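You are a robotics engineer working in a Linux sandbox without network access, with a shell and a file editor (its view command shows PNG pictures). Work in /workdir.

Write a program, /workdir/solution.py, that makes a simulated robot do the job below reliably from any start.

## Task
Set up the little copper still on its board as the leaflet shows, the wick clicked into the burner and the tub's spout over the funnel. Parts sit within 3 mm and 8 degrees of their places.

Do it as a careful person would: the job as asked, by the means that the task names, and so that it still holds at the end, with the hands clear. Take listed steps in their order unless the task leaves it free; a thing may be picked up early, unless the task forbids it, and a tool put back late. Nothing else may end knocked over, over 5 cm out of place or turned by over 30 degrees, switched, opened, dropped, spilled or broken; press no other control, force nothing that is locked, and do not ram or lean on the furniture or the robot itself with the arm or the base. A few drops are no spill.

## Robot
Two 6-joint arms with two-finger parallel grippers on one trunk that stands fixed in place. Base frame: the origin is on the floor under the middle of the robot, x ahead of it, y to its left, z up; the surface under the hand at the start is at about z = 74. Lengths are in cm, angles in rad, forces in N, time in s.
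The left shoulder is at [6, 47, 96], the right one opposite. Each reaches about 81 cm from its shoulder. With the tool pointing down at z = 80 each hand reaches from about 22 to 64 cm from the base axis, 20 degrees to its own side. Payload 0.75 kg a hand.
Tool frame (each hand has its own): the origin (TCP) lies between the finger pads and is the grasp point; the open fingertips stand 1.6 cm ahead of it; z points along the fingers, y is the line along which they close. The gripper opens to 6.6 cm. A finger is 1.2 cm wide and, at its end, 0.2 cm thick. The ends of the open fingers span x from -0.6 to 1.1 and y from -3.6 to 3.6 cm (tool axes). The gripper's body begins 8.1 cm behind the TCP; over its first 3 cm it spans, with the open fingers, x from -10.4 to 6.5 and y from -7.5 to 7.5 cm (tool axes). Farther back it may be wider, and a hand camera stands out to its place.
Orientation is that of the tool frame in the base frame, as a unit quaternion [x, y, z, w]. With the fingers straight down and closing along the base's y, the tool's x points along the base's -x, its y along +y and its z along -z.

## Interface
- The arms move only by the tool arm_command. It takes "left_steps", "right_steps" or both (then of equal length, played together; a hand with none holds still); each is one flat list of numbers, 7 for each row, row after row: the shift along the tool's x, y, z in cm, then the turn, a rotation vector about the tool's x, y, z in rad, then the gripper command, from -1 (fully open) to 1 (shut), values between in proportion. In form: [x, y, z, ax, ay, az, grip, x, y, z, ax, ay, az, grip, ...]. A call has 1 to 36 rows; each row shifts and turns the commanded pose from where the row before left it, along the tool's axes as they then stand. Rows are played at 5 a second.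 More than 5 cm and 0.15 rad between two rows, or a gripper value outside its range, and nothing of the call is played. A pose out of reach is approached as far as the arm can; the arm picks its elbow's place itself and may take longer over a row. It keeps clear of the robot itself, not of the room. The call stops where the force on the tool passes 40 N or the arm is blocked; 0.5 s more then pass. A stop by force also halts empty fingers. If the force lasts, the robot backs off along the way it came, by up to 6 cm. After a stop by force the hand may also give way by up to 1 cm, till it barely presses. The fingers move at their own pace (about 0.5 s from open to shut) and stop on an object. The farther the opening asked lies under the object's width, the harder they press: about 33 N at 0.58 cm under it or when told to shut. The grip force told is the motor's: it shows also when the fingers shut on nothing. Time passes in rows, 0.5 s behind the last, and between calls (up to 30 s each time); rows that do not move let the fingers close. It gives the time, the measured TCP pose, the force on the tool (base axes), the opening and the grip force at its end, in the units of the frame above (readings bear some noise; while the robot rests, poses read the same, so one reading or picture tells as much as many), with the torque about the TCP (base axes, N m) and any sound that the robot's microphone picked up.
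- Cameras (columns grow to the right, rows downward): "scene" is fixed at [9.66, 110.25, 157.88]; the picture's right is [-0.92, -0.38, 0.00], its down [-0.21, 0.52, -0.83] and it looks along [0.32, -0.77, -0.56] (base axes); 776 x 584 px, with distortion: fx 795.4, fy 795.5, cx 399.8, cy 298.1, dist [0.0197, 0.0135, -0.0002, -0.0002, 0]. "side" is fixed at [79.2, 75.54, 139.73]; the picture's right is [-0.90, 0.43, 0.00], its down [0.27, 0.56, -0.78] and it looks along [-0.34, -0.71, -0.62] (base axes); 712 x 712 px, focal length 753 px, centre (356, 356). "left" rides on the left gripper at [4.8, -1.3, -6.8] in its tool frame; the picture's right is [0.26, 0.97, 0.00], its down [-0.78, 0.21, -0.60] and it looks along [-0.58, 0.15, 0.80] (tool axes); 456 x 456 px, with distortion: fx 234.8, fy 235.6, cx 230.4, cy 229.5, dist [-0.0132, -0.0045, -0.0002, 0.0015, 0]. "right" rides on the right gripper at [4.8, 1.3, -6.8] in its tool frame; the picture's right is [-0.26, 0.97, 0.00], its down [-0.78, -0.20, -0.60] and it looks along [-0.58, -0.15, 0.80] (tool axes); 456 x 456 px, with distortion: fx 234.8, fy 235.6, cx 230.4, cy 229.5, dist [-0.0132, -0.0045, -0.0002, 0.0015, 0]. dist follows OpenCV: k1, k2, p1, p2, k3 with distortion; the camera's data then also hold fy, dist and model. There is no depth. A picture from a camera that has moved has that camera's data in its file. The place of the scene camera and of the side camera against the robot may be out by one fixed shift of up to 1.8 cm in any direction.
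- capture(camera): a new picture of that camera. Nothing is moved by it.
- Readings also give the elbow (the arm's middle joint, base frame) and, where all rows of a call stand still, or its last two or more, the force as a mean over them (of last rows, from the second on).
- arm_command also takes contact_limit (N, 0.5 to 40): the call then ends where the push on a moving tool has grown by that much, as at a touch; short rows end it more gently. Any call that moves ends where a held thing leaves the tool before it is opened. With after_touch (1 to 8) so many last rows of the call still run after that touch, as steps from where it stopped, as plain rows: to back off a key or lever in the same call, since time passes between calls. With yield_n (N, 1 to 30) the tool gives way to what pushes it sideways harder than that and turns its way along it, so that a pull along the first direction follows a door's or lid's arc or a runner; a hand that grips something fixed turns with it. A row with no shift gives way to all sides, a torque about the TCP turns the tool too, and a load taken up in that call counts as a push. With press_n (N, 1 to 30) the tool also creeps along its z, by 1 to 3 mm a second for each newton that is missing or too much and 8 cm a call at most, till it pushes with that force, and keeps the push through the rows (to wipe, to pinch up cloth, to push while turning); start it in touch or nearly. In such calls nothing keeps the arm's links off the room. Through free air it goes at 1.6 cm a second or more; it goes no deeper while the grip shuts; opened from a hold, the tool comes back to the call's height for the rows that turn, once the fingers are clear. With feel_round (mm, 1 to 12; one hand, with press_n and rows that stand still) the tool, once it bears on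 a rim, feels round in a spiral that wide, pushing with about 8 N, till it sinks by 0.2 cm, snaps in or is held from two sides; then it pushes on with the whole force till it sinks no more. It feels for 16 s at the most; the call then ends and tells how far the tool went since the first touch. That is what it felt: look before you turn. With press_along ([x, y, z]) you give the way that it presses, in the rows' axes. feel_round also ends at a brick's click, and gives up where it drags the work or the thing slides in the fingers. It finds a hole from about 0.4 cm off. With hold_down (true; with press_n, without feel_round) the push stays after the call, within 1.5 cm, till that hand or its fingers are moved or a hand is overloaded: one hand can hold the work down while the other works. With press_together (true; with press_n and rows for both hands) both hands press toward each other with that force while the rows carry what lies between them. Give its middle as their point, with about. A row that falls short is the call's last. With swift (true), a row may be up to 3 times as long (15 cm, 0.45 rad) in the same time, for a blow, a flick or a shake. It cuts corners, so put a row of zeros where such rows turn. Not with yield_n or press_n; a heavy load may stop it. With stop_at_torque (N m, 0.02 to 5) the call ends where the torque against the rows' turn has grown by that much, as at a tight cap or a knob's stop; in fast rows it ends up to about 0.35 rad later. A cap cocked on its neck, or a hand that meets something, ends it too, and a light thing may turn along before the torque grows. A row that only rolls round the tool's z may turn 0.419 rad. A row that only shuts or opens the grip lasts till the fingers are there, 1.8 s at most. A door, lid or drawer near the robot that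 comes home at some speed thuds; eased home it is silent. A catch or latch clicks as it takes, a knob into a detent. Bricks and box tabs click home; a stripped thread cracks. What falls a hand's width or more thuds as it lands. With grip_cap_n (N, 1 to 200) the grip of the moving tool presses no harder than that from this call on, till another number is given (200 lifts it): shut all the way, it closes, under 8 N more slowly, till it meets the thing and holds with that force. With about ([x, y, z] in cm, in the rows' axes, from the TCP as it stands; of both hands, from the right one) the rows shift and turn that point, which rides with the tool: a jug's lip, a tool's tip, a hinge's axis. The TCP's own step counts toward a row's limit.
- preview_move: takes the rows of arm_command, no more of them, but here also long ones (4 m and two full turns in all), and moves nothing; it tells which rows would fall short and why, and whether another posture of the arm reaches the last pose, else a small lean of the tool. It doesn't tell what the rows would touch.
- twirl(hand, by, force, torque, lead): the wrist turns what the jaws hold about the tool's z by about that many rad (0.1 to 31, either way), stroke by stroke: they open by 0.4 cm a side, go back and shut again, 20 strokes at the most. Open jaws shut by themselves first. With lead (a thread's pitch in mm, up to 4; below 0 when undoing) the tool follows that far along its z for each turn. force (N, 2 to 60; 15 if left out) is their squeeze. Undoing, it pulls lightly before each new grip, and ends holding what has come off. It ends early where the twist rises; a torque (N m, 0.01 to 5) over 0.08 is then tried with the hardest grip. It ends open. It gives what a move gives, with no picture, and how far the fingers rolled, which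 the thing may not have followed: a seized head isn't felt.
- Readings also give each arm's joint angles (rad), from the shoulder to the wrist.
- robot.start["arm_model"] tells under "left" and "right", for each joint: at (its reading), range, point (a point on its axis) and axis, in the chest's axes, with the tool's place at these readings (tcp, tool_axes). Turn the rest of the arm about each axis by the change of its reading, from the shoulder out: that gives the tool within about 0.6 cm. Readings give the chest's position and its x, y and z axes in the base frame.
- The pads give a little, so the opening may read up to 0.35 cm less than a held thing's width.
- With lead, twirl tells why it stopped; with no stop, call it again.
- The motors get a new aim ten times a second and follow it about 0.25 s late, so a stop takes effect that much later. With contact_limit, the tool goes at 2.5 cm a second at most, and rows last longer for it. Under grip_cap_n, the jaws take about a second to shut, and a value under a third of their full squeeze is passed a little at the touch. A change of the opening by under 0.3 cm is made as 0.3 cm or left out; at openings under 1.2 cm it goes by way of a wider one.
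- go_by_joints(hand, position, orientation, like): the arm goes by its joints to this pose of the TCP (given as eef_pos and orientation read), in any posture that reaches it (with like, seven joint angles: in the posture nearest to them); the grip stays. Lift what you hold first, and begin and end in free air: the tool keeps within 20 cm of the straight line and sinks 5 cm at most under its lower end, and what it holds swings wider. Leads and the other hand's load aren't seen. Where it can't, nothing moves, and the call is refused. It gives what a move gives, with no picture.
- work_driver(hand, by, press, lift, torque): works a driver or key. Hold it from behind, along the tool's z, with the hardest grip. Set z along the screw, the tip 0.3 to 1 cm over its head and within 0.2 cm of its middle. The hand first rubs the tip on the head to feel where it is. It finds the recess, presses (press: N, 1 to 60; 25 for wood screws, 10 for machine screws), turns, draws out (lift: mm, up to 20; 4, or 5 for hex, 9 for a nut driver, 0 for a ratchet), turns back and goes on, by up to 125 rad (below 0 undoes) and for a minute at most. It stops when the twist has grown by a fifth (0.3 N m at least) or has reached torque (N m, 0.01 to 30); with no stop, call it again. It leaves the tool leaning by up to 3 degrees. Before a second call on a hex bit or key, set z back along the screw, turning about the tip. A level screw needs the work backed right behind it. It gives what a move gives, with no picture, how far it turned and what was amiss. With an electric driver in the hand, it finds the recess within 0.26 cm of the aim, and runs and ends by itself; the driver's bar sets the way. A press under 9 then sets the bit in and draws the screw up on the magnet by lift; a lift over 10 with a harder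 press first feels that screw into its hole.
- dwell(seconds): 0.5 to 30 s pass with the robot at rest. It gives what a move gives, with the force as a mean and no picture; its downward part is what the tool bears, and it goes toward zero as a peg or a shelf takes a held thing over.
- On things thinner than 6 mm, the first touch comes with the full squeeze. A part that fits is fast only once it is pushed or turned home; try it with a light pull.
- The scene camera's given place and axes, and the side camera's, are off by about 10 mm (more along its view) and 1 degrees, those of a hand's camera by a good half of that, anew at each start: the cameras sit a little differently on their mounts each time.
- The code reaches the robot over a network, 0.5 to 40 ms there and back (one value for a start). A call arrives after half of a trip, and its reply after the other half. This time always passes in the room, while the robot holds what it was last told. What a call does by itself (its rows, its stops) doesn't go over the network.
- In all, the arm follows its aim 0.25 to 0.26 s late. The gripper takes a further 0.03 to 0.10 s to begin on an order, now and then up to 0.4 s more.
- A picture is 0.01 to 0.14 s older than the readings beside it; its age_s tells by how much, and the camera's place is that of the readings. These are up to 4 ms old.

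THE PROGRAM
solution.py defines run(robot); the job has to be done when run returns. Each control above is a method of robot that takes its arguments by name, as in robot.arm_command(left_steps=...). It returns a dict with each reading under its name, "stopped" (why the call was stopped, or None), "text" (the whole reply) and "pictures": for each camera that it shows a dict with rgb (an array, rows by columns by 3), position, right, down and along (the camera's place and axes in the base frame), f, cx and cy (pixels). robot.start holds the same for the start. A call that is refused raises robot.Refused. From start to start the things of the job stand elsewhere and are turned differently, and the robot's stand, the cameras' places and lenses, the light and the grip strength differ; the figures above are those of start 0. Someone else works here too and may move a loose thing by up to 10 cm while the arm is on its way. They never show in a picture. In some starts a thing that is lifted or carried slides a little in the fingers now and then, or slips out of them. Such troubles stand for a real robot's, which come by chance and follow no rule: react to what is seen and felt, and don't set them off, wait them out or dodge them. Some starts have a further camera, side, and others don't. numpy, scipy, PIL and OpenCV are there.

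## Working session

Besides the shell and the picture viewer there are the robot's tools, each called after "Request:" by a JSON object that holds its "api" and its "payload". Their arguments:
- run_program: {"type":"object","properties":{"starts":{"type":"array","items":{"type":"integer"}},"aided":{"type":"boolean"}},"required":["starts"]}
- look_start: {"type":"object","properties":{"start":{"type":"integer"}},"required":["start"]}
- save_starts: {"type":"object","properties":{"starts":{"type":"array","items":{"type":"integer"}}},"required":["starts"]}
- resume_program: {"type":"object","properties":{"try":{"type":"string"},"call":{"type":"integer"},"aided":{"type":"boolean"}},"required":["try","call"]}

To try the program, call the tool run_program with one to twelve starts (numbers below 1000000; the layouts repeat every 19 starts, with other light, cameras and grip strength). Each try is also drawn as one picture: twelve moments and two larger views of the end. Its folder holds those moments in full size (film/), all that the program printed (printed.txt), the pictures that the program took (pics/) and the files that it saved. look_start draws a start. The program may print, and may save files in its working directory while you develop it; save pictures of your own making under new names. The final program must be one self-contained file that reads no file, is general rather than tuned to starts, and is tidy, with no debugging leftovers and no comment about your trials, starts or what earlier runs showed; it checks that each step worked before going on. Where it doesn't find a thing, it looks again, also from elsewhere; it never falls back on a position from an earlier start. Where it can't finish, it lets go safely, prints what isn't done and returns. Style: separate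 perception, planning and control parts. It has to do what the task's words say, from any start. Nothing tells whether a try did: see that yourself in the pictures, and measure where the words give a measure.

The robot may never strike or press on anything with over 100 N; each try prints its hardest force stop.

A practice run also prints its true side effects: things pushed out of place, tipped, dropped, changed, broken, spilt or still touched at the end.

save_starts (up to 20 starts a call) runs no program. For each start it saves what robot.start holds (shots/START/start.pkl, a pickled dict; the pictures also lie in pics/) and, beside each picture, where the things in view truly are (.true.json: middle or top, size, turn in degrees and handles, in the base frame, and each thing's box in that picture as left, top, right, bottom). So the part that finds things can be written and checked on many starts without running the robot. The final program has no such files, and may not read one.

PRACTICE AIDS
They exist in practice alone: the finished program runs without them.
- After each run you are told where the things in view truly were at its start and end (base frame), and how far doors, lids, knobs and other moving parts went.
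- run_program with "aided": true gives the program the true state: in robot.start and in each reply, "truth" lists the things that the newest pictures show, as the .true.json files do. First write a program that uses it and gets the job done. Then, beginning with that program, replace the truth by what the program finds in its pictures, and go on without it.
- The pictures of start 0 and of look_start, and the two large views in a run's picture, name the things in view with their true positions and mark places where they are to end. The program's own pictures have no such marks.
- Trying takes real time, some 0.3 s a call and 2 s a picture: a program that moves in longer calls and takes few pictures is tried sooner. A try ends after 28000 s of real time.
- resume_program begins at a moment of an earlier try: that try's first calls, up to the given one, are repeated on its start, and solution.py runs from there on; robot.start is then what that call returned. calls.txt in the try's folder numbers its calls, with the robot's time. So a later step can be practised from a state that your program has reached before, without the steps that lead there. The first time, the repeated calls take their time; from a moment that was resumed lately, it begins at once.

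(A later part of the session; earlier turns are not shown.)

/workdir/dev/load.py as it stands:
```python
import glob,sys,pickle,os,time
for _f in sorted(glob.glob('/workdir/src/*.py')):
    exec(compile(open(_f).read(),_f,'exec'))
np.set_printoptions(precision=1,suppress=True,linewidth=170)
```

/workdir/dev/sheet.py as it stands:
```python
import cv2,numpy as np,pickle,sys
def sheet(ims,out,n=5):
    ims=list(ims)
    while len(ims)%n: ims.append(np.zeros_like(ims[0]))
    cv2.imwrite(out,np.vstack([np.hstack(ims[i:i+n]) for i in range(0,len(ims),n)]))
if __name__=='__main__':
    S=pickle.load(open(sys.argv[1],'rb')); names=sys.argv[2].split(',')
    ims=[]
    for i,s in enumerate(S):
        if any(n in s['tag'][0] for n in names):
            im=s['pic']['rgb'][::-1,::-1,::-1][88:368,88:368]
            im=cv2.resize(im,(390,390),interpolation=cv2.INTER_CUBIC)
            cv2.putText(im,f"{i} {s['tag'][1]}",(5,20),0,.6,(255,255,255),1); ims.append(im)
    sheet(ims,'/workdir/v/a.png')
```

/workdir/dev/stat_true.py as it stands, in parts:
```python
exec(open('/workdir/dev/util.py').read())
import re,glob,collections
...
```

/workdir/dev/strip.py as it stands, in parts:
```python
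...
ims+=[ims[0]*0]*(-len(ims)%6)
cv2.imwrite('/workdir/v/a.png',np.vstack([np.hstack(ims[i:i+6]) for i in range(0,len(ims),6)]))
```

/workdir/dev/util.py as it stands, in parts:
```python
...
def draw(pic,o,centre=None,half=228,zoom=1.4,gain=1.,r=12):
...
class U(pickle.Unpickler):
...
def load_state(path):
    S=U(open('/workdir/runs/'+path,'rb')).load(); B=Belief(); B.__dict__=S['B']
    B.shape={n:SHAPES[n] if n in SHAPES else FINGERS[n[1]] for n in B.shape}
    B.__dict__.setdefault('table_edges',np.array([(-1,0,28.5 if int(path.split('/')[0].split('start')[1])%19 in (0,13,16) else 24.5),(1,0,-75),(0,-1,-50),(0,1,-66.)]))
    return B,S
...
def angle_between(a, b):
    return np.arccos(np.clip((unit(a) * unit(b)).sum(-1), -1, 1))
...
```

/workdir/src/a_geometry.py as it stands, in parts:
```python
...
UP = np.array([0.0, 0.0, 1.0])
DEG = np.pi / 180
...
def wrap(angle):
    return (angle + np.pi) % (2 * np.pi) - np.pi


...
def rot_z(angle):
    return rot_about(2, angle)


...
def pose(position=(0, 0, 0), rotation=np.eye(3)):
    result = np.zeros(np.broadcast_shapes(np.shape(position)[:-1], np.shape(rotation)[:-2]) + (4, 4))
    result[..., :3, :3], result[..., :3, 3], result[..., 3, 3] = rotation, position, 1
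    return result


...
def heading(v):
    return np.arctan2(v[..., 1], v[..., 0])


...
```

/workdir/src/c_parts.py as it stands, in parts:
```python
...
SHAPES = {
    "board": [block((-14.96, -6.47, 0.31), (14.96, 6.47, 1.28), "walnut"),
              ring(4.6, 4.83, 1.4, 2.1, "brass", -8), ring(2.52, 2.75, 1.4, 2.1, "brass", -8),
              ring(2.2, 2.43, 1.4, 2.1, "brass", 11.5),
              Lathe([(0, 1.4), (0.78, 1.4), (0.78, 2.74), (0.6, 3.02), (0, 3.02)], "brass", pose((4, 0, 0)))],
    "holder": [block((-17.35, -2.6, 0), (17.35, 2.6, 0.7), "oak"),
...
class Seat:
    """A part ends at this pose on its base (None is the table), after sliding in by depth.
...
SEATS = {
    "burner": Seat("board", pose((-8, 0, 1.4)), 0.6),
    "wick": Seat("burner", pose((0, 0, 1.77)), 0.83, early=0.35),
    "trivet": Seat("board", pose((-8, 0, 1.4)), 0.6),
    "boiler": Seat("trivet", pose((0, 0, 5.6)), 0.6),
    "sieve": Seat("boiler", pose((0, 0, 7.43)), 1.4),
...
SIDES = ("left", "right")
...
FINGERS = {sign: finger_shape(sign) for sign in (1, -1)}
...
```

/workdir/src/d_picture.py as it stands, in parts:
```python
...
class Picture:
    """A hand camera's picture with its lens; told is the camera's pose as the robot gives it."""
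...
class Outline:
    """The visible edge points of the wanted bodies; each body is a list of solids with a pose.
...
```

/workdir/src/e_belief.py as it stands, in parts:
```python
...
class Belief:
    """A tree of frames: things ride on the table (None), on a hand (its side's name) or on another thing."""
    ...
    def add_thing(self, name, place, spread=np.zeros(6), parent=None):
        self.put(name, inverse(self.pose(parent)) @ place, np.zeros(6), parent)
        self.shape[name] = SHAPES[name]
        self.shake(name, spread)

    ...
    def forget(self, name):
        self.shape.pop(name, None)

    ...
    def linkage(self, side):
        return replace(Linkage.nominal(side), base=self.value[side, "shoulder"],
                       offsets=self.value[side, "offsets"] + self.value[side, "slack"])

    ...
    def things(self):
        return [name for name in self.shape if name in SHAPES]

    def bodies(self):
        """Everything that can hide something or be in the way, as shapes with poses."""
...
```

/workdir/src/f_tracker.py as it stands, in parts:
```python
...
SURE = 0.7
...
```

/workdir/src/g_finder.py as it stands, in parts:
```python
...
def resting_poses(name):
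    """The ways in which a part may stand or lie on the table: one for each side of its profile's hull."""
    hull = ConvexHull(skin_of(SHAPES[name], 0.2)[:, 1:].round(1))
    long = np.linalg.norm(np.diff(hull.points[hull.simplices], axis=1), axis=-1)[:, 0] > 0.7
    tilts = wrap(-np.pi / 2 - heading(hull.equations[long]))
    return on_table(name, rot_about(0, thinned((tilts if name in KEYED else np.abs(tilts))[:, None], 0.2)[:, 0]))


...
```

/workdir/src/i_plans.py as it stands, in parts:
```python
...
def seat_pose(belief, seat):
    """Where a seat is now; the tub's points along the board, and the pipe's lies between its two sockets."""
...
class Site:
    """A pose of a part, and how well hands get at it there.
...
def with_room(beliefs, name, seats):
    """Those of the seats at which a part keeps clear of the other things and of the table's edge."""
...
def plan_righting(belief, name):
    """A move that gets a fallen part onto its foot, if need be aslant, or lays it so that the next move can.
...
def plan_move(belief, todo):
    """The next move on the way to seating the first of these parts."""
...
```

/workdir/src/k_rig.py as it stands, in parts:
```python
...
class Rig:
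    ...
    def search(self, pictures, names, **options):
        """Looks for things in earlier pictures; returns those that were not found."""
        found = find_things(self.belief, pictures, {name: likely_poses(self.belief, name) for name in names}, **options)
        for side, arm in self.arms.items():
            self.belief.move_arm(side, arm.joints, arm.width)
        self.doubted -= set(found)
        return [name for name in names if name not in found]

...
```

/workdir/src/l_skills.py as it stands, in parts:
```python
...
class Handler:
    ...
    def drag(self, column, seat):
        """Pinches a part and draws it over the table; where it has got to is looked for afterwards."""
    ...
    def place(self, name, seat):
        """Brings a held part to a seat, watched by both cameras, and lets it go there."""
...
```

```bash
cd /workdir && ls dev | tr '\n' ' '; echo; grep -n "wick" runs/067_start455/log.txt | grep -v "take_view\|STATE\|TROUBLE\|find_again" | cut -c1-120 | sed -n '41,75p'; python - <<'F'
exec(open('/workdir/dev/util.py').read())
ims=[]
for i in (15,19,27,29,30,31,33,35,37,38):
    B0,pics,watched,value,parent,truth=U(open(f'/workdir/runs/067_start455/looks/{i:03d}.pkl','rb')).load()
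    B=Belief(); B.__dict__=B0; B.shape={n:SHAPES[n] if n in SHAPES else FINGERS[n[1]] for n in B.shape}; B.value,B.parent=value,parent
    side,arms,d=pics[0]; d['rgb']=cv2.imdecode(d['rgb'],1); p=Picture(side,d)
    o=Outline(p,B.pose((side,'camera')),{n:b for n,b in B.bodies().items() if n!=(side,'palm')},['wick'])
    c=o.pixels.mean(0); a=draw(p,None,c,50,2.2); b=draw(p,o,c,50,2.2,r=10); cv2.putText(a,str(i),(3,14),0,.5,(0,255,255)); ims.append(np.vstack([a,b]))
    if 'wick' in truth: print(i,truth['wick'][:3,3],truth['wick'][:3,2],B.pose('wick')[:3,3],B.pose('wick')[:3,2])
cv2.imwrite('/workdir/v/a.png',np.vstack([np.hstack(ims[:5]),np.hstack(ims[5:])]))
F
```

```text
__pycache__ all.sh around.py ba1.pkl ba1.py ba2.pkl ba2.py ba3.pkl ba3.py base0.py bias.py both.sh build.sh cal1.py cal2.py cal3.py col.pkl dr.py ed.py ev.py final_041.py final_055.py final_060.py fing.pkl fing1.py fing2.pkl fing2.py fitspout.py handbox.txt handview.py harness.py hist.py ident.py judge.py k1.py kin.py lab.pkl lastpics.py layouts.pkl lg.sh lg2.sh lib.py load.py mem.py mem2.py models0.py montage.py moves.py noise.py partlib.py parts.txt parts_fit.txt pert.py plot.py reach.py s1.py see.py sheet.py show2.py st.py st2.py stat_place.py stat_true.py strip.py stub_drop.py stub_truth.py t1.py t10.py t11.py t12.py t13.py t14.py t15.py t16.py t17.py t18.py t19.py t2.py t20.py t21.py t22.py t23.py t24.py t3.py t4.py t418.py t5.py t6.py t7.py t8.py t9.py t9b.py tr1.py tr2.py tr3.py tug.py util.py w1.py w2.py w3.py wk.pkl wk0.py wk1.py wk10.py wk11.py wk2.py wk2_0.pkl wk2_1.pkl wk3.py wk4.py wk5.py wk5_0.pkl wk5_1.pkl wk6.py wk7.py wk8.py wk9.py wt.py 
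127: 307.9 c174   L39 l wick=69 moved [ 0. -0.  0.] | hel88 sie96 w3.96
135: 318.4 c179   found ['wick'] 2 {'wick': (0.85, [44.1, 50.1, 75.0], 90, 28)} 4.4s
136: 318.4 c179  pick wick col(left [45.55 50.88 76.22] lean0 b28 rise10.5)
137: 329.1 c181   L40 l wick=72 moved [ 0.03 -0.25 -0.  ] | boi91 hel85 sie97 w3.96
138: 330.5 c183   L41 l wick=72 moved [-0.17  0.2  -0.  ] | boi87 sie97 w3.96
139: 331.7 c185   L42 l wick=68 moved [ 0.   -0.01  0.  ] | boi90 sie95 w3.96
146: 354.3 c203   found ['wick'] 8 {'wick': (0.86, [46.5, 50.4, 75.0], 90, -177)} 11.5s
151: 377.0 c208   found ['wick'] 2 {'wick': (0.71, [42.2, 57.6, 75.0], 89, 84)} 7.9s
152: 377.0 c208  pick wick col(left [42.52 58.83 76.25] lean0 b-5 rise10.5)
153: 396.2 c211   L43 l wick=78 moved [-0.29  1.09 -0.01] | hel90 sie92 w4.29
154: 397.7 c213   L44 l wick=70 moved [-0.02  0.01 -0.  ] | hel91 sie92 w4.29
155: 398.8 c215   L45 l wick=75 moved [-0.34  0.06 -0.  ] | hel91 sie89 w4.29
156: 400.0 c217   L46 l wick=64 moved [-0.01  0.01 -0.  ] | hel91 sie91 w4.29
164: 408.7 c223   found ['wick'] 2 {'wick': (0.85, [44.2, 50.2, 75.0], 91, 26)} 5.8s
165: 408.7 c223  pick wick col(left [45.61 50.95 76.2 ] lean2 b26 rise10.5)
166: 420.9 c225   L47 l wick=71 moved [-0.16 -0.06 -0.05] | boi92 hel93 sie96 w4.00
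167: 422.5 c227   L48 l wick=76 moved [ 0.04  0.02 -0.12] | boi90 hel89 sie96 w4.00
168: 423.7 c229   L49 l wick=73 moved [ 0.01 -0.01 -0.03] | boi91 hel86 sie96 w4.00
169: 424.9 c231   L50 l wick=69 moved [ 0. -0.  0.] | hel88 sie94 w4.00
177: 435.5 c236   found ['wick'] 2 {'wick': (0.87, [44.1, 50.1, 75.0], 90, 28)} 4.3s
178: 435.5 c236  pick wick col(left [45.56 50.9  76.23] lean15 b-151 rise10.5)
179: 451.7 c238   L51 l wick=72 moved [-0.12  0.11  0.  ] | boi93 tri85 sie96 w4.00
180: 453.2 c240   L52 l wick=73 moved [ 0.03 -0.04  0.  ] | boi91 tri83 sie96 w4.00
181: 454.4 c242   L53 l wick=79 moved [ 0.02 -0.03  0.  ] | boi88 tri84 sie97 w4.00
182: 457.8 c246   L54 l wick=83 moved [ 0.01 -0.02 -0.01] | boi89 tri84 sie98 w4.00
183: 459.4 c248   L55 l wick=84 moved [ 0.   -0.01 -0.01] | tri79 sie93 w4.00
185: 463.0 c251   L56 l wick=81 inhand [-0.05  0.01  0.13] | boi87 tri82 sie98 w1.83
186: 464.7 c252  place wick seat(None [34. 46. 75.])
187: 476.2 c255   L57 l wick=84 inhand [-0.06  0.02  0.09] | tri87 sie95 w1.83
188: 476.2 c255   insert wick seat(None [34. 46. 75.]) ['left'] [0.   0.03 0.  ]
189: 478.1 c257    L58 l wick=83 inhand [-0.01  0.01 -0.  ] | tri93 sie98 w1.83
191: 479.2 c259    L59 l wick=84 inhand [ 0.01 -0.   -0.02] | tri89 sie98 w1.83
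193: 481.6 c262    L60 l wick=80 inhand [ 0.01 -0.   -0.01] | tri92 sie97 w1.83
195: 483.0 c264    L61 l wick=84 inhand [-0.03 -0.    0.02] | tri95 w1.83
197: 484.2 c266    L62 l wick=79 inhand [-0.03 -0.01  0.  ] | tri95 w1.83
15 [32.57 44.19 75.  ] [-0.97 -0.22  0.  ] [32.57 44.51 75.36] [-0.97 -0.25 -0.02]
19 [32.57 44.19 75.  ] [-0.97 -0.22  0.  ] [32.62 44.53 75.1 ] [-0.97 -0.24 -0.  ]
27 [44.15 51.43 75.  ] [ 0.5  -0.87  0.  ] [43.97 49.91 74.86] [0.87 0.5  0.02]
29 [44.15 51.43 75.  ] [ 0.5  -0.87  0.  ] [43.99 50.05 75.  ] [ 0.81  0.58 -0.  ]
30 [44.15 51.43 75.  ] [ 0.5  -0.87  0.  ] [43.99 50.11 75.  ] [ 0.8  0.6 -0. ]
31 [44.15 51.43 75.  ] [ 0.5  -0.87  0.  ] [43.99 50.11 75.  ] [ 0.8  0.6 -0. ]
33 [44.15 51.43 75.  ] [ 0.5  -0.87  0.  ] [43.97 50.13 74.9 ] [0.86 0.51 0.  ]
35 [44.15 51.43 75.  ] [ 0.5  -0.87  0.  ] [43.93 50.25 74.99] [ 0.85  0.52 -0.02]
37 [44.15 51.43 75.  ] [ 0.5  -0.87  0.  ] [43.98 50.09 74.93] [ 0.87  0.48 -0.02]
38 [44.15 51.43 75.  ] [ 0.5  -0.87  0.  ] [44.01 50.08 74.91] [ 0.87  0.49 -0.03]
```

View /workdir/v/a.png

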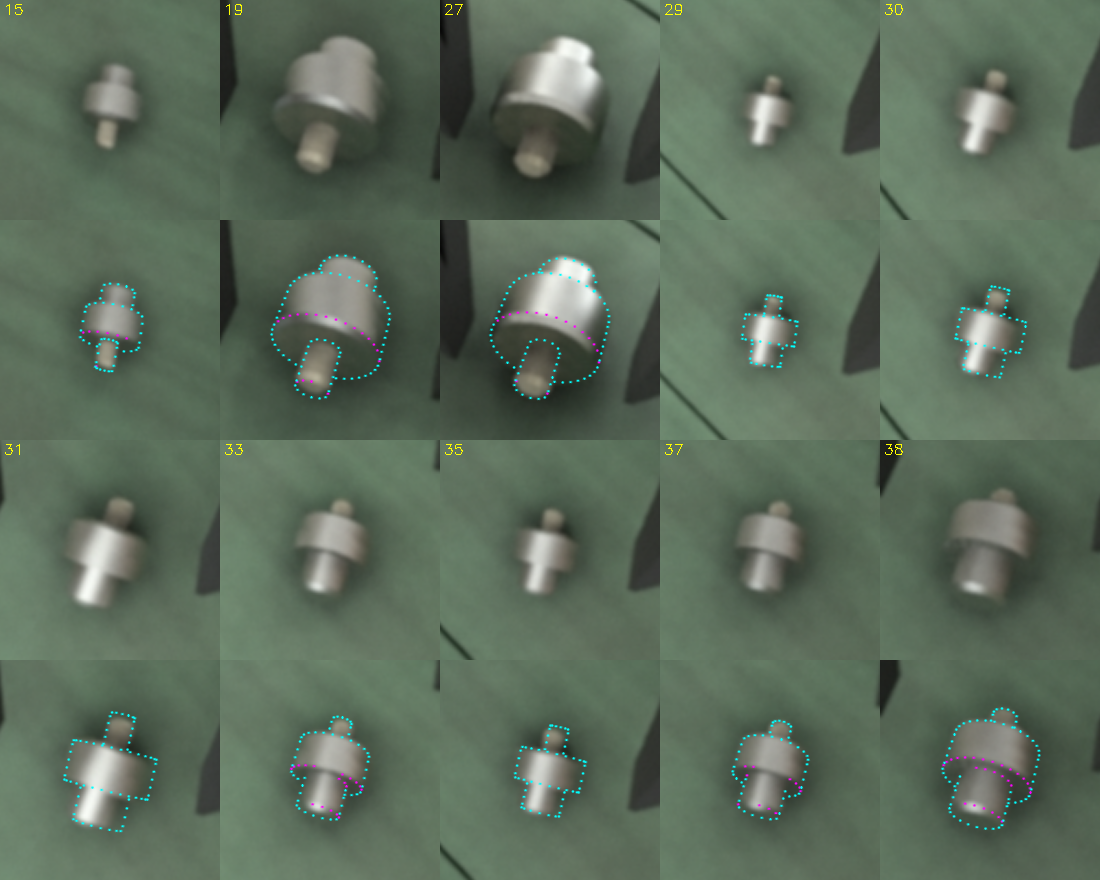

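```bash
cd /workdir
sed -n 1,295p src/g_finder.py
```

```text
# =====================================================================================
# Perception: finding a thing whose pose is unknown, first by its colours, then by its edges
# =====================================================================================


class Sought:
    """A thing with whatever rides on it, and about a hundred spots on it with their paints."""

    def __init__(self, belief, name):
        self.names = [name] + [other for other in belief.things() if other != name and belief.root(other) == name]
        self.shape = list(SHAPES[name])
        for rider in self.names[1:]:
            self.shape += placed(SHAPES[rider], inverse(belief.pose(name)) @ belief.pose(rider))
        spacings = np.array([0.3 + solid.reach / 20 for solid in self.shape])
        skins = [skin_of([solid], spacing) for solid, spacing in zip(self.shape, spacings)]
        areas = [len(skin) for skin in skins] * spacings ** 2
        dice = np.random.default_rng(0)
        spots = [(point, solid.paint) for solid, skin, share in zip(self.shape, skins, areas / areas.sum())
                 for point in dice.permutation(skin)[:int(min(7, 50 / len(skins)) + 80 * share)]]
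        self.spots, self.paints = (np.array(column) for column in zip(*spots))
        self.middle = self.spots.mean(0)
        self.extent = np.linalg.norm(self.spots - self.middle, axis=1).mean()


@cache
def resting_poses(name):
    """The ways in which a part may stand or lie on the table: one for each side of its profile's hull."""
    hull = ConvexHull(skin_of(SHAPES[name], 0.2)[:, 1:].round(1))
    long = np.linalg.norm(np.diff(hull.points[hull.simplices], axis=1), axis=-1)[:, 0] > 0.7
    tilts = wrap(-np.pi / 2 - heading(hull.equations[long]))
    return on_table(name, rot_about(0, thinned((tilts if name in KEYED else np.abs(tilts))[:, None], 0.2)[:, 0]))


def on_table(name, turns):
    return pose(np.outer(TABLE - (skin_of(SHAPES[name], 0.3) @ turns[:, 2].T).min(0), UP), turns)


class Clues:
    """What a picture's colours show that the known things do not explain."""

    def __init__(self, belief, picture, sought):
        belief.recall(picture)
        self.picture, self.sought, self.view = picture, sought, belief.pose((picture.side, "camera"))
        solids = belief.solids(skip=[(picture.side, "palm")])
        eye, (columns, rows) = self.view[:3, 3], picture.size // 4
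        rays = picture.rays(self.view, grid(np.arange(rows), np.arange(columns))[:, ::-1] * 4 + 1.5)
        depth, which = cast(solids, eye, rays)
        ground = (eye + rays * (eye[2] - TABLE) / np.maximum(-rays[:, 2:], 1e-3))[:, :2]
        outside = ((ground < TABLE_SPAN[0]) | (ground > TABLE_SPAN[1])).any(1)
        depth[outside & ~picture.table_top[::2, ::2].ravel()] = 0

        def widened(values):
            wide = cv2.dilate(values.reshape(rows, columns).astype(np.float32), np.ones((3, 3)))
            return cv2.resize(wide, picture.tints.shape[1::-1], interpolation=cv2.INTER_NEAREST)

        self.depth = -widened(-np.minimum(depth, 1e3))
        shown = np.array([solid.paint for solid, _ in solids] + ["table"])[which]
        explained = np.maximum(picture.paints["table"], np.max(list(picture.paints.values()), axis=0) - 4)
        for paint in set(shown):
            explained = np.maximum(explained, np.where(widened(shown == paint), picture.paints[paint], -9))
        kinds, self.kind = np.unique(sought.paints, return_inverse=True)
        gains = [cv2.GaussianBlur(np.clip((picture.paints[paint] - explained) / 3, -1, 1), (0, 0), 0.6)
                 for paint in kinds]
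        self.main = gains[self.kind[0]]
        gains = [gain if paint == "table" else np.maximum(gain, np.minimum(self.main, 0.4))
                 for gain, paint in zip(gains, kinds)]
        window = (int(2.2 * sought.extent * picture.focal[0] / (eye[2] - TABLE)) | 1,) * 2
        self.gains = np.array([gain - gain.clip(0) * cv2.blur(gain.clip(0), window) for gain in gains])

    def guesses(self, rests, count, dice):
        """Poses that put some spot of the thing onto a pixel of its main paint."""
        pixels = np.argwhere((self.gains[self.kind[0]] > 0.3) & (self.depth > 8))[:, ::-1] * 2 + 0.5
        if not len(pixels):
            return np.zeros((0, 4, 4))
        rays = self.picture.rays(self.view, dice.choice(pixels, count))
        poses = pose(rotation=rot_z(dice.uniform(0, 2 * np.pi, count))) @ dice.choice(rests, count)
        spots = apply(poses, dice.choice(self.sought.spots, (count, 1)))[:, 0]
        return shifted(poses, self.view[:3, 3] + rays * (spots[:, 2:] - self.view[2, 3]) / rays[:, 2:] - spots)

    def _pixels(self, points):
        """Where points lie in the picture at half size, and whether they are in plain view."""
        pixels = self.picture.project(self.view, points)
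        x, y = np.moveaxis(np.clip(pixels, 0, self.picture.size - 1).astype(int) // 2, -1, 0)
        in_front = np.linalg.norm(points - self.view[:3, 3], axis=-1) < self.depth[y, x] + 1
        return x, y, self.picture.holds(pixels) & in_front

    def weigh(self, poses):
        """For each pose: the mean gain of the thing's spots, and the share of them in plain view."""
        x, y, plain = self._pixels(apply(poses, self.sought.spots))
        return np.array([(self.gains[self.kind, y, x] * plain).mean(-1), plain.mean(-1)])

    def wrong_face(self, place):
        """How clearly the top's middle speaks against the thing: the dial is white, the funnel's hollow is dull."""
        sign = {"thermometer": 1, "funnel": -1}.get(self.sought.names[0], 0)
        points = apply(place, grid((-0.7, 0, 0.7), (-0.7, 0, 0.7), [3.2]))
        x, y, plain = self._pixels(points)
        if place[2, 2] < 0.9 or not plain.all() or unit(self.view[:3, 3] - points[4])[2] < 0.4:
            return 0.0
        return np.clip(sign * (0.55 - np.median(self.picture.tints[y, x, 2])) / 0.15, 0, 1)

    def spill(self, place):
        """The share of the thing's outline beyond which its paint goes on."""
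        outline = Outline(self.picture, self.view, {None: (self.sought.shape, place)}, [None])
        pixels = outline.pixels + 2.9 * outline.normals
        if not len(pixels):
            return 0.0
        solids = [(solid, place @ solid.place) for solid in self.sought.shape]
        x, y = pixels.T.astype(int) // 2
        counted = (cast(solids, self.view[:3, 3], self.picture.rays(self.view, pixels))[1] < 0) & (self.depth[y, x] > 8)
        return (self.main[y, x] > 0.3)[counted].sum() / (counted.sum() + 3)


@dataclass
class Find:
    """A pose that was checked against the pictures, and the belief that follows if it is taken."""
    mark: float
    place: np.ndarray
    spread: tuple
    belief: Belief
    spout_seen: bool


class Finder:
    """Looks for one thing in some pictures; with nearby, only around the place where it was last seen."""

    STANDING = (0.8, 0.8, 0.01, 0.002, 0.002, 0.1)
    LYING = (0.5, 0.5, 0.03, 0.015, 0.015, 0.3)
    LOOSE = (0.5, 0.5, 0.5, 0.3, 0.3, 0.3)
    HINTED = (0.3, 0.3, 0.1, 0.03, 0.03, 0.05)

    def __init__(self, belief, pictures, name, nearby=False):
        self.name, self.pictures, self.sought, self.nearby = name, pictures, Sought(belief, name), nearby
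        self.belief, self.dice = belief, np.random.default_rng(0)
        self.clues = self._clues(belief, [])

    def _clues(self, belief, known):
        belief = belief.branch()
        belief.shape.update({name: [] for name in self.sought.names} | {self.name: known})
        if self.name not in belief.value:
            belief.forget(self.name)
        return [Clues(belief, picture, self.sought) for picture in self.pictures]

    def _fill(self, poses):
        gain, plain = sum(clues.weigh(poses) for clues in self.clues)
        return gain / (plain + 0.5)

    def _distinct(self, poses, spacing, count):
        """The best of the poses that lie at least spacing apart."""
        fills = self._fill(poses)
        poses = poses[np.argsort(-fills)[:(fills > -0.1).sum()]]
        centres = apply(poses, self.sought.middle[None])[:, 0]
        return poses[np.isin(centres[:, 0], thinned(centres, spacing)[:count, 0])][:count]

    def _in_leaflet(self, poses, half_width):
        """Whether the thing would lie in or behind the leaflet, whose print and corners look like many things."""
        if self.name == "leaflet" or "leaflet" not in self.belief.shape:
            return np.zeros(len(poses), bool)
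        across, behind, _ = apply(inverse(self.belief.pose("leaflet")) @ poses, self.sought.middle[None])[:, 0].T
        return (behind > -1.3) & (np.abs(across) < half_width)

    def finds(self, rests, spread, count=5):
        """The few poses that suit the colours best, each checked."""
        poses = np.vstack([clues.guesses(rests, 2400 // len(self.clues), self.dice) for clues in self.clues])
        possible = ((poses[:, :2, 3] > (23, -64)) & (poses[:, :2, 3] < (76, 74))).all(1) & ~self._in_leaflet(poses, 26)
        if self.nearby:
            possible &= np.linalg.norm(poses[:, :2, 3] - self.belief.pose(self.name)[:2, 3], axis=1) < 14
        best = self._distinct(poses[possible], 1.5, 2 * count)
        if not len(best):
            return []
        free, size, middle = spread == self.LOOSE, self.sought.extent, self.sought.middle
        for scale in np.geomspace(0.3 * size, 0.15, 6):
            steps = self.dice.normal(size=(len(best), 40, 6)) * scale * [1, 1, free, free / size, free / size, 1 / size]
            steps[:, :8] = np.outer(np.arange(8) * np.pi / 4, np.eye(6)[5])
            trials = nudged((best @ pose(middle)).repeat(40, 0), steps.reshape(-1, 6)) @ pose(-middle)
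            best = trials.reshape(-1, 40, 4, 4)[np.arange(len(best)), self._fill(trials).reshape(-1, 40).argmax(1)]
        return [self.check(place, spread) for place in self._distinct(best, 1.0, count)]

    def check(self, place, spread):
        """Fits a pose to the edges in the clearest pictures."""
        belief = self.belief.branch()
        belief.add_thing(self.name, place, spread)
        plain = np.array([clues.weigh(place[None])[1, 0] for clues in self.clues])
        marks, weights, spout_seen = [0.0], [4], False
        for index in np.argsort(-plain)[:min(4, (plain > 0.2).sum())]:
            clues = self.clues[index]
            belief.recall(clues.picture)
            fit = Fit(belief, clues.picture, self.sought.names)
            fit.commit()
            spout_seen |= fit.scores.get("spout", 0) > 0.8
            seen = clues.view @ inverse(belief.pose((clues.picture.side, "camera"))) @ belief.pose(self.name)
            gain, share = clues.weigh(seen[None])[:, 0]
            if fit.scores:
                marks.append(np.mean(list(fit.scores.values())) + 0.3 * gain / (share + 0.01)
                             - 0.5 * clues.spill(seen) - 0.3 * clues.wrong_face(seen))
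                weights.append(share * min(fit.outline.contour.sum(), 50))
        mark = np.average(marks, weights=weights) - 0.05 * (spread == self.LOOSE) - self._oddness(belief)
        return Find(mark, belief.pose(self.name), spread, belief, spout_seen)

    def _oddness(self, belief):
        """What speaks against a part's pose: it has tipped, is in the leaflet, the board or the holder, or floats."""
        if self.name not in SEATS:
            return 0.0
        place = belief.pose(self.name)
        points = apply(place, self.sought.spots)
        height = points[:, 2].min() - TABLE
        gaps = {name: distance_to(SHAPES[name], apply(inverse(belief.pose(name)), points)).min()
                for name in belief.things()
                if name in ("board", "holder") or (height > 0.4 and name not in (*self.sought.names, "leaflet"))}
        sunk = -min(gaps.get("board", 0), gaps.get("holder", 0))
        tipped = 0.08 * (abs(place[2, 2]) > 0.2) if self.name == "wick" else 0.06 * (not upright(place))
        return (tipped + 0.3 * self._in_leaflet(place[None], 22.5)[0]
                + np.clip(0.5 * sunk - 0.06, 0, 0.13) + np.clip(0.3 * min([height, *gaps.values()]) - 0.12, 0, 0.2))

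    def attitudes(self, middle):
        """Checks every way of lying with the thing's middle at a point, on the table or on something low."""
        rests = resting_poses(self.name)
        poses = [pose(rotation=rot_z(turn)) @ rest for rest in rests
                 for turn in np.arange(0, 6.2, 0.63 if abs(rest[2, 2]) < 0.98 else 7)]
        shifts = middle - apply(np.array(poses), self.sought.middle[None])[:, 0]
        finds = [self.check(shifted(place, shift * (1, 1, 0)), self.LYING) for place, shift in zip(poses, shifts)]
        finds += [self.check(shifted(place, shift), self.LOOSE)
                  for place, shift in zip(poses, shifts) if shift[2] > 0.4]
        best = max(finds, key=lambda other: other.mark)
        return [best, self.check(best.place, self.LOOSE)]

    def all_finds(self, hints, tipped):
        """Standing anywhere, at the hinted poses and, if it may have tipped, lying anywhere."""
        finds = self.finds(pose(TABLE * UP)[None], self.STANDING) + [self.check(place, self.HINTED) for place in hints]
        if self.name == "wick" or (tipped and self.name in SEATS):
            anyhow = on_table(self.name, Rotation.random(200, random_state=0).as_matrix())
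            finds += self.finds(resting_poses(self.name), self.LYING, 3)
            finds += self.finds(shifted(anyhow, np.outer(np.linspace(0, 1.5, 200), UP)), self.LOOSE, 3)
            finds.sort(key=lambda find: -find.mark)
            middles = apply(np.array([find.place for find in finds]).reshape(-1, 4, 4), self.sought.middle[None])[:, 0]
            for middle in thinned(middles, 2 + self.sought.extent)[:2] if finds else ():
                finds += self.attitudes(middle)
        return finds

    def best_turn(self, find):
        """With the thing's main solid taken as known, its other solids tell how it is turned."""
        middle = pose(apply(find.place, self.sought.shape[0].middle))
        poses = middle @ pose(rotation=rot_z(np.arange(0, 360, 3) * DEG)) @ inverse(middle) @ find.place
        gain, plain = sum(clues.weigh(poses) for clues in self._clues(find.belief, self.sought.shape[:1]))
        fills = gain / (plain.max() + 0.5)
        peaks = fills - np.median([np.roll(fills, shift) for shift in range(-7, 8)], axis=0)
        finds = {index: self.check(poses[index], find.spread) for index in {0, 60, fills.argmax(), peaks.argmax()}}
        return finds[max(finds, key=lambda index: finds[index].mark + fills[index] + 0.3 * finds[index].spout_seen)]


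def find_things(belief, pictures, hints, tipped=False, nearby=False):
    """Finds things that look alike, each in a place of its own, and tells the belief; returns their marks.

    hints lists the things, each with the poses at which it is likely to be. The tub counts only with its spout.
    """
    names = list(hints)
    finders = [Finder(belief, pictures, name, nearby) for name in names]
    choices = [finder.all_finds(hints[finder.name], tipped) for finder in finders]
    spots = [[pose((*find.place[:2, 3], TABLE)) for find in finds if find.mark > 0.85] for finds in choices]
    for index, (finder, finds) in enumerate(zip(finders, choices)):
        finds += [finder.check(spot, Finder.STANDING) for spot in sum(spots[:index] + spots[index + 1:], [])]
        choices[index] = sorted([find for find in finds if find.mark > 0.4], key=lambda find: -find.mark)[:12] + [None]

    def worth(choice):
        finds = [find for find in choice if find]
        return sum(find.mark for find in finds) - sum(np.linalg.norm(a.place[:3, 3] - b.place[:3, 3]) < 3
                                                      for a, b in combinations(finds, 2))

    marks = {}
    for name, find in zip(names, max(product(*choices), key=worth)):
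        find = find and Finder(belief, pictures, name).best_turn(find)
        if find and find.mark > 0.7:
            belief.adopt(find.belief)
            if name != "tub" or find.spout_seen:
                marks[name] = find.mark
    return marks


def find_table(belief, pictures):
    """The table's edges, as lines round the places that most pictures with a free view of them show as bare table."""
    xs, ys, belief = np.arange(18.0, 76), np.arange(-56.0, 68), belief.branch()
    spots = grid(xs, ys, [TABLE])
    votes = np.zeros(len(spots))
    for picture in pictures:
        belief.recall(picture)
        view = belief.pose((picture.side, "camera"))
        pixels, rays = picture.project(view, spots), spots - view[:3, 3]
        plain = picture.holds(pixels) & (unit(rays)[:, 2] < -0.5)
        plain[plain] = np.isinf(cast(belief.solids(skip=[(picture.side, "palm")]), view[:3, 3], unit(rays[plain]))[0])
        x, y = pixels[plain].T.astype(int) // 2
        votes[plain] += np.where(picture.paints["table"][y, x] > 0, 1, -1.5)
    bare = cv2.morphologyEx((votes > 0).astype(np.uint8).reshape(len(xs), -1), cv2.MORPH_OPEN, np.ones((5, 5)))
    if bare.sum() < 1000:
        raise Trouble("the table's top was not seen well")
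    return ConvexHull(spots[bare.ravel() > 0, :2]).equations
```

```bash
cd /workdir
cat > dev/lying.py <<'F'
# how often a toppled part has no plan: python dev/lying.py N part...
exec(open('/workdir/dev/util.py').read())
import glob
def states(name):
    out=[]
    for run in sorted(glob.glob('/workdir/runs/056_start4*')):
        for l in open(run+'/log.txt'):
            if 'STATE' in l and "['%s']"%name in l: out.append('%s/state_%s.pkl'%(run.split('/')[-1],l.split('STATE')[1].split()[0])); break
    return out
def cases(name,count):
    dice=np.random.default_rng(1); paths=states(name); rests=[r for r in resting_poses(name) if abs(r[2,2])<.9]
    for i in range(count):
        B,S=load_state(paths[i%len(paths)])
        if B.parent[name] is not None: continue
        for _ in range(50):
            a,b=B.pose(name)[:3,3],seat_pose(B,SEATS[name])[:3,3]; p=(a+(b-a)*dice.choice([0,0,dice.uniform()]))[:2]+dice.normal(0,4,2)
            seat=Seat(None,pose((*p,0),rot_z(dice.uniform(0,6.28)))@rests[dice.integers(len(rests))])
            if with_room([B],name,[seat]): break
        else: continue
        B.add_thing(name,seat.place,np.full(6,.02)); yield B,S['job']['todo']
if __name__=='__main__':
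  for name in sys.argv[2:]:
    out=[]; t=time.time()
    for B,todo in cases(name,int(sys.argv[1])):
        P=B.pose(name); side=min(SIDES,key=lambda s:np.linalg.norm(B.linkage(s).base[:3,3]-P[:3,3]))
        rel=wrap(heading(P[:3,2])-heading(B.linkage(side).base[:3,3]-P[:3,3]))/DEG; kind='none'
        for k in range(4):
            try: m=plan_move(B,[name])
            except Trouble: kind='NONE' if k==0 else 'LATER'; break
            if m.name==name and (m.seat is SEATS[name] or m.seat.place[2,2]>.9): kind='ok%d'%k; break
            B.add_thing(m.name,seat_pose(B,m.seat),np.full(6,.02))
        out.append('%s(t%d r%d d%d)'%(kind,angle_between(P[:3,2],UP)/DEG,abs(rel),np.linalg.norm((B.linkage(side).base-P)[:2,3])))
    print(name,'%d/%d ok'%(sum(o.startswith('ok') for o in out),len(out)),'%.0fs'%(time.time()-t),' '.join(o for o in out if not o.startswith('ok')),flush=True)
F
export OMP_NUM_THREADS=1 OPENBLAS_NUM_THREADS=1; (timeout 560 python dev/lying.py 14 boiler trivet burner sieve flask > /tmp/l1.txt 2>&1 &) ; timeout 560 python dev/lying.py 14 tub helmet coil pillar funnel > /tmp/l2.txt 2>&1; sleep 10; cat /tmp/l1.txt /tmp/l2.txt
```

```text
boiler 12/14 ok 24s NONE(t123 r83 d52) NONE(t123 r40 d43)
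trivet 9/14 ok 41s NONE(t90 r37 d34) NONE(t90 r2 d39) NONE(t90 r10 d30) NONE(t90 r50 d37) NONE(t90 r88 d45)
burner 14/14 ok 136s 
tub 5/12 ok 194s NONE(t90 r75 d53) NONE(t90 r2 d48) NONE(t90 r126 d63) LATER(t90 r96 d63) NONE(t90 r29 d54) NONE(t90 r165 d45) NONE(t90 r116 d45)
helmet 13/14 ok 38s NONE(t119 r176 d48)
coil 8/14 ok 39s NONE(t126 r177 d48) NONE(t126 r82 d31) NONE(t126 r165 d41) LATER(t126 r137 d61) NONE(t126 r11 d39) NONE(t126 r121 d37)
pillar 14/14 ok 90s 
funnel 14/14 ok 37s 
```

```bash
cd /workdir && cat /tmp/l1.txt
python - <<'F'
import re,glob,collections
C=collections.defaultdict(list); n=0; seen=set()
for f in sorted(glob.glob('/workdir/runs/0[2-6]*/log.txt')):
    L=open(f).read().split('\n'); n+=sum(' pick ' in l and 'TROUBLE' not in l for l in L); start=f.split('start')[1].split('/')[0]
    for i,l in enumerate(L):
        m=re.search(r'give_up (\w+)',l)
        if m and not any('INJECT' in x for x in L[max(0,i-8):i]) and (start,m[1]) not in seen:
            seen.add((start,m[1]))
            t=next((x for x in (re.search(r"found \['%s'\].*\], (-?\d+), -?\d+\)"%m[1],y) for y in L[i:]) if x),None)
            C[m[1]].append(int(t[1]) if t else None)
print('picks',n); [print(k,v) for k,v in C.items()]
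F
```

```text
boiler 12/14 ok 24s NONE(t123 r83 d52) NONE(t123 r40 d43)
trivet 9/14 ok 41s NONE(t90 r37 d34) NONE(t90 r2 d39) NONE(t90 r10 d30) NONE(t90 r50 d37) NONE(t90 r88 d45)
burner 14/14 ok 136s 
picks 1239
tub [89, 0, 0, 0, 0, 89, 0, 0]
wick [None]
pipe [12]
thermometer [53, 54, 178, 179]
flask [0, 0]
helmet [0, 89]
coil [93, 92]
boiler [123]
```

```bash
cd /workdir && cat src/h_space.py dev/stub_drop.py dev/ed.py; grep -n "^def \|^class " src/a_geometry.py src/b_shapes.py | cut -d: -f3 | tr '\n' ' '
```

```text
# =====================================================================================
# Planning: free space and routes through it
# =====================================================================================

CRUISE = TABLE + 10.5


def other_side(side):
    return SIDES[side == "left"]


@cache
def hand_points(side):
    """Points on a shut hand, which finger each moves with, and the room it needs: more, the farther from the tips."""
    found = []
    for sign, shape in [(0, PALMS[side]), *FINGERS.items()]:
        points = skin_of(shape, 0.3)
        points = points[np.argsort(-points[:, 2], kind="stable")]
        points = thinned(points, np.clip(0.3 + 0.17 * (1.6 - points[:, 2]), 0.3, 1.9))
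        found.append(np.c_[points, np.full(len(points), sign), np.clip(0.11 * (1.6 - points[:, 2]), 0.1, 1.4)])
    table = np.vstack(found)
    return table[:, :3], table[:, 3], table[:, 4]


@cache
def part_points(name):
    return skin_of(SHAPES[name], 0.9)


def spare_room(points, pads, obstacles):
    """For each set of points: how much farther they are from the obstacles than need be, up to 2 cm."""
    flat, pads = points.reshape(-1, 3), np.tile(pads, len(points))
    spare = np.full(len(flat), 2.0)
    squares = (flat ** 2).sum(1)
    for shape, place, margin in obstacles:
        middles = np.array([apply(place @ solid.place, solid.middle) for solid in shape])
        centre = middles[0]
        reach = (np.linalg.norm(middles - centre, axis=1) + [solid.reach for solid in shape]).max()
        close = np.flatnonzero(squares - 2 * flat @ centre + centre @ centre < (reach + margin + pads + 2) ** 2)
        for solid, middle in zip(shape, middles):
            within = solid.reach + margin + pads[close] + spare[close]
            near = close[np.linalg.norm(flat[close] - middle, axis=1) < within]
            if len(near):
                distance = solid.distance(apply(inverse(place @ solid.place), flat[near]))
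                spare[near] = np.minimum(spare[near], distance - pads[near] - margin)
    return spare.reshape(len(points), -1).min(1)


class Space:
    """The room around one arm. The other arm is left out, unless its joints are listed in others."""

    ARM_MARGIN = 2.5

    def __init__(self, belief, side, others=(), skip=()):
        self.belief, self.side, self.linkage = belief, side, belief.linkage(side)
        self.load = [apply(belief.value[name], part_points(name))
                     for name in belief.things() if belief.parent[name] == side]
        self.obstacles = [(PLATFORM, pose(), 1.0)]
        self.obstacles += [(SHAPES[name], belief.pose(name), 1.5 * (name == "leaflet")) for name in belief.things()
                           if belief.root(name) not in SIDES and name not in skip]
        self.obstacles += [body for joints in others for body in self._other_arm(joints)]

    def _other_arm(self, joints):
        other, moved = other_side(self.side), self.belief.branch()
        moved.joints[other] = joints
        return [(*body, self.ARM_MARGIN) for name, body in moved.bodies().items()
                if name[0] == other or moved.root(name) == other]

    def crowded(self, postures, other_joints):
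        """Whether the other arm is in the way of any of these postures."""
        points, pads = self.points(postures, OPEN, True)
        return spare_room(points, pads, self._other_arm(other_joints)).min() < 0

    def points(self, joints, opening, loaded):
        """For each row of joints: points on the arm, and the room that each needs."""
        hand, signs, pads = hand_points(self.side)
        hand = np.vstack([hand + np.outer(signs, (0, opening / 2, 0))] + (self.load if loaded else []))
        frames = self.linkage.frames(joints)
        limb = np.outer(np.arange(0, 31, 3.0), UP)
        points = np.concatenate([apply(frames[5], hand), apply(frames[2], limb)], axis=1)
        return points, np.r_[pads, np.full(len(hand) - len(pads), 0.3), np.full(len(limb), 5.0)]

    def lowest(self, joints, opening, loaded=True):
        return self.points(joints, opening, loaded)[0][..., 2].min(1)

    def clearance(self, joints, opening, loaded=True, floor=TABLE):
        """For each row of joints: the room to spare, up to 2 cm."""
        def spare(some):
            points, pads = self.points(some, opening, loaded)
            over_table = (points[..., 2] - np.maximum(TABLE + pads, floor)).min(1)
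            return np.minimum(spare_room(points, pads, self.obstacles), over_table)

        return in_batches(spare, joints)

    def route(self, start, goal, opening, berth):
        """Waypoints from start to goal that keep above the loose things, and give the rest this berth."""
        ends = np.array([start, goal])
        end_points = self.linkage.tool(ends)[:, :3, 3]
        end_spare = np.minimum(self.clearance(ends, opening, floor=CRUISE - 2), berth) - 0.2

        def spare(joints):
            away = np.linalg.norm(self.linkage.tool(joints)[:, None, :3, 3] - end_points, axis=-1)
            wanted = np.minimum((end_spare + 0.2 * away).min(1), berth)
            return self.clearance(joints, opening, floor=CRUISE - 2) - wanted

        @cache
        def passable(a, b):
            return spare(np.linspace(nodes[a], nodes[b], int(effort(nodes[a], nodes[b]) / 0.035) + 3)).min() > 0

        nodes = ends
        if passable(0, 1):
            return [goal]
        nodes = np.r_[ends, self._stations(start, goal, spare)]
        lengths = effort(nodes[:, None], nodes) + 0.25
        for _ in range(250):
            before = dijkstra(lengths, indices=0, return_predecessors=True)[1]
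            if before[1] < 0:
                break
            chain = [1]
            while chain[0]:
                chain.insert(0, before[chain[0]])
            blocked = next((pair for pair in zip(chain, chain[1:]) if not passable(*pair)), None)
            if blocked is None:
                return list(nodes[chain[1:]])
            lengths[blocked] = np.inf
        raise NoWay(f"no free way for the {self.side} arm")

    def _stations(self, start, goal, spare):
        """Free postures beside the straight way, mostly above it and nearer to the shoulder."""
        dice = np.random.default_rng(0)
        shares = np.clip(dice.uniform(-0.3, 1.3, (400, 1)), 0, 1)
        tools = self.linkage.tool(start + shares * (goal - start))
        inward = unit((self.linkage.base[:3, 3] - tools[:, :3, 3]) * (1, 1, 0))
        shifts = dice.uniform(0, 1, (400, 1)) * inward + np.outer(dice.uniform(-0.1, 1.2, 400), UP)
        shifts = (shifts + 0.3 * dice.normal(size=(400, 3))) * dice.uniform(3, 22, (400, 1))
        joints = self.linkage.solve(shifted(tools, shifts))
        joints = joints[self.linkage.room(joints) > 0.02][:150]
        return joints[spare(joints) > 0][:36] if len(joints) else joints


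def effort(a, b):
    """A distance between postures."""
    return np.linalg.norm((a - b) * (1, 1, 0.8, 0.35, 0.4, 0.25), axis=-1)
exec(open('/workdir/dev/harness.py').read())
CASES={400:(691,.3),406:(707,.45),409:(588,.3),413:(656,.4),417:(864,.25),407:(623,.3)}
@guarded
def run(robot):
    k=int(os.getcwd().split('start')[-1]); call,share=CASES[k]
    job=resumed(robot,'056_start%d/state_%d.pkl'%(k,call)); job.MOST_TROUBLES=8; rig,B=job.rig,job.belief
    m=plan_move(B,job.todo); job.handler.pick(m.column); side=m.column.side
    goal=plan_watched_drop(B,m.name,m.column.site.hold,m.seat).postures(B)[0]
    path=Space(B,side,[B.joints[other_side(side)]]).route(B.joints[side],goal,1.3,1.5)
    with rig.moving(side) as arm: arm.follow([arm.joints+share*(path[0]-arm.joints)],.7)
    log('INJECT',B.pose(m.name)[:3,3]); job.handler.set_opening(side,3.5); job.handler.set_opening(side,0)
    job.run()
def sub(p,*pairs):
    p='/workdir/'+p; s=open(p).read()
    for a,b in zip(pairs[::2],pairs[1::2]):
        assert a in s,(p,a)
        s=s.replace(a,b)
    open(p,'w').write(s)
def between(p,a,b,new):
    p='/workdir/'+p; s=open(p).read(); i=s.index(a); j=s.index(b,i) if b else len(s)
    open(p,'w').write(s[:i]+new+s[j:])
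class Trouble(Exception) class NoWay(Trouble) def unit(v) def wrap(angle) def rot_about(axis, angle) def rot_y(angle) def rot_z(angle) def skew(v) def rot_exp(v) def rot_log(rotation) def rot_onto(axis, start=UP) def pose(position=(0, 0, 0), rotation=np.eye(3)) def inverse(a) def apply(a, points) def shifted(a, shift) def nudged(a, step) def difference(a, b) def adjoint(origin, axes=None) def upright(place) def heading(v) def grid(*axes) def in_batches(function, rows, size=128) def spaced(points, spacing) def thinned(points, spacing) class Lathe class Convex def block(low, high, paint, place=None) def ring(inner, outer, low, high, paint, x=0.0) def tube(path, radius, paint) def distance_to(shape, points) def cast(solids, eye, rays) def skin_of(shape, spacing) def placed(shape, place) 
```

```bash
cd /workdir
cat > dev/ly2.py <<'F'
__name__='x'; exec(open('/workdir/dev/lying.py').read())
for name in sys.argv[1:]:
    B,todo=next(cases(name,1)); print(name,[int(angle_between(r[:3,2],UP)/DEG) for r in resting_poses(name)])
    for n in B.things():
        if n not in (name,'leaflet'): B.forget(n)
    B.forget('leaflet'); rest=[r for r in resting_poses(name) if abs(r[2,2])<.9]; rest=max(rest,key=lambda r:-r[2,2]) if name in('boiler','helmet') else min(rest,key=lambda r:abs(r[2,2]))
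    for spot in ((32,25),(40,30),(48,25),(56,25),(64,25),(50,0)):
        row=[]
        for rel in range(0,181,30):
            to=heading(np.array([6,47])-spot)+rel*DEG; P=pose((*spot,0),rot_z(to-heading(rest[:3,2])))@rest; B.add_thing(name,P)
            s=Site(B,name,P); c=s.least_cost; m=None
            if np.isfinite(c): m=plan_righting(B,name)
            row.append('%5.1f%s'%(c,'-' if m is None else 'U' if m.seat.place[2,2]>.9 else 'l'))
        print(spot,'d%d'%np.linalg.norm(np.array([6,47])-spot),*row,flush=True)
F
export OMP_NUM_THREADS=1 OPENBLAS_NUM_THREADS=1; (timeout 560 python dev/ly2.py boiler trivet helmet > /tmp/l1.txt 2>&1 &) ; timeout 560 python dev/ly2.py tub coil > /tmp/l2.txt 2>&1; sleep 20; cat /tmp/l1.txt /tmp/l2.txt
```

```text
boiler [0, 90, 123, 33, 179, 68]
(32, 25) d34   inf-   inf-   inf-   inf-   inf-   inf-   inf-
(40, 30) d38   inf-   inf-   inf-   inf-   inf-   inf-   inf-
(48, 25) d47   inf-   inf-   inf-   inf-   inf-   inf-   inf-
(56, 25) d54   inf-   inf-   inf-   inf-   inf-   inf-   inf-
(64, 25) d62   inf-   inf-   inf-   inf-   inf-   inf-   inf-
(50, 0) d64   inf-   inf-   inf-   inf-   inf-   inf-   inf-
trivet [90, 0, 179]
Traceback (most recent call last):
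  File "/workdir/dev/ly2.py", line 12, in <module>
    if np.isfinite(c): m=plan_righting(B,name)
                         ~~~~~~~~~~~~~^^^^^^^^
  File "/workdir/src/i_plans.py", line 367, in plan_righting
    where = [belief], name, free_spots([belief], name, [start.best_side])[:8]
                            ~~~~~~~~~~^^^^^^^^^^^^^^^^^^^^^^^^^^^^^^^^^^^
  File "/workdir/src/i_plans.py", line 244, in free_spots
    taken = np.vstack([apply(belief.pose(other), part_points(other))[:, :2] for belief in beliefs
ValueError: need at least one array to concatenate
tub [90, 0, 90, 179]
Traceback (most recent call last):
  File "/workdir/dev/ly2.py", line 12, in <module>
    if np.isfinite(c): m=plan_righting(B,name)
                         ~~~~~~~~~~~~~^^^^^^^^
  File "/workdir/src/i_plans.py", line 367, in plan_righting
    where = [belief], name, free_spots([belief], name, [start.best_side])[:8]
                            ~~~~~~~~~~^^^^^^^^^^^^^^^^^^^^^^^^^^^^^^^^^^^
  File "/workdir/src/i_plans.py", line 244, in free_spots
    taken = np.vstack([apply(belief.pose(other), part_points(other))[:, :2] for belief in beliefs
ValueError: need at least one array to concatenate
```

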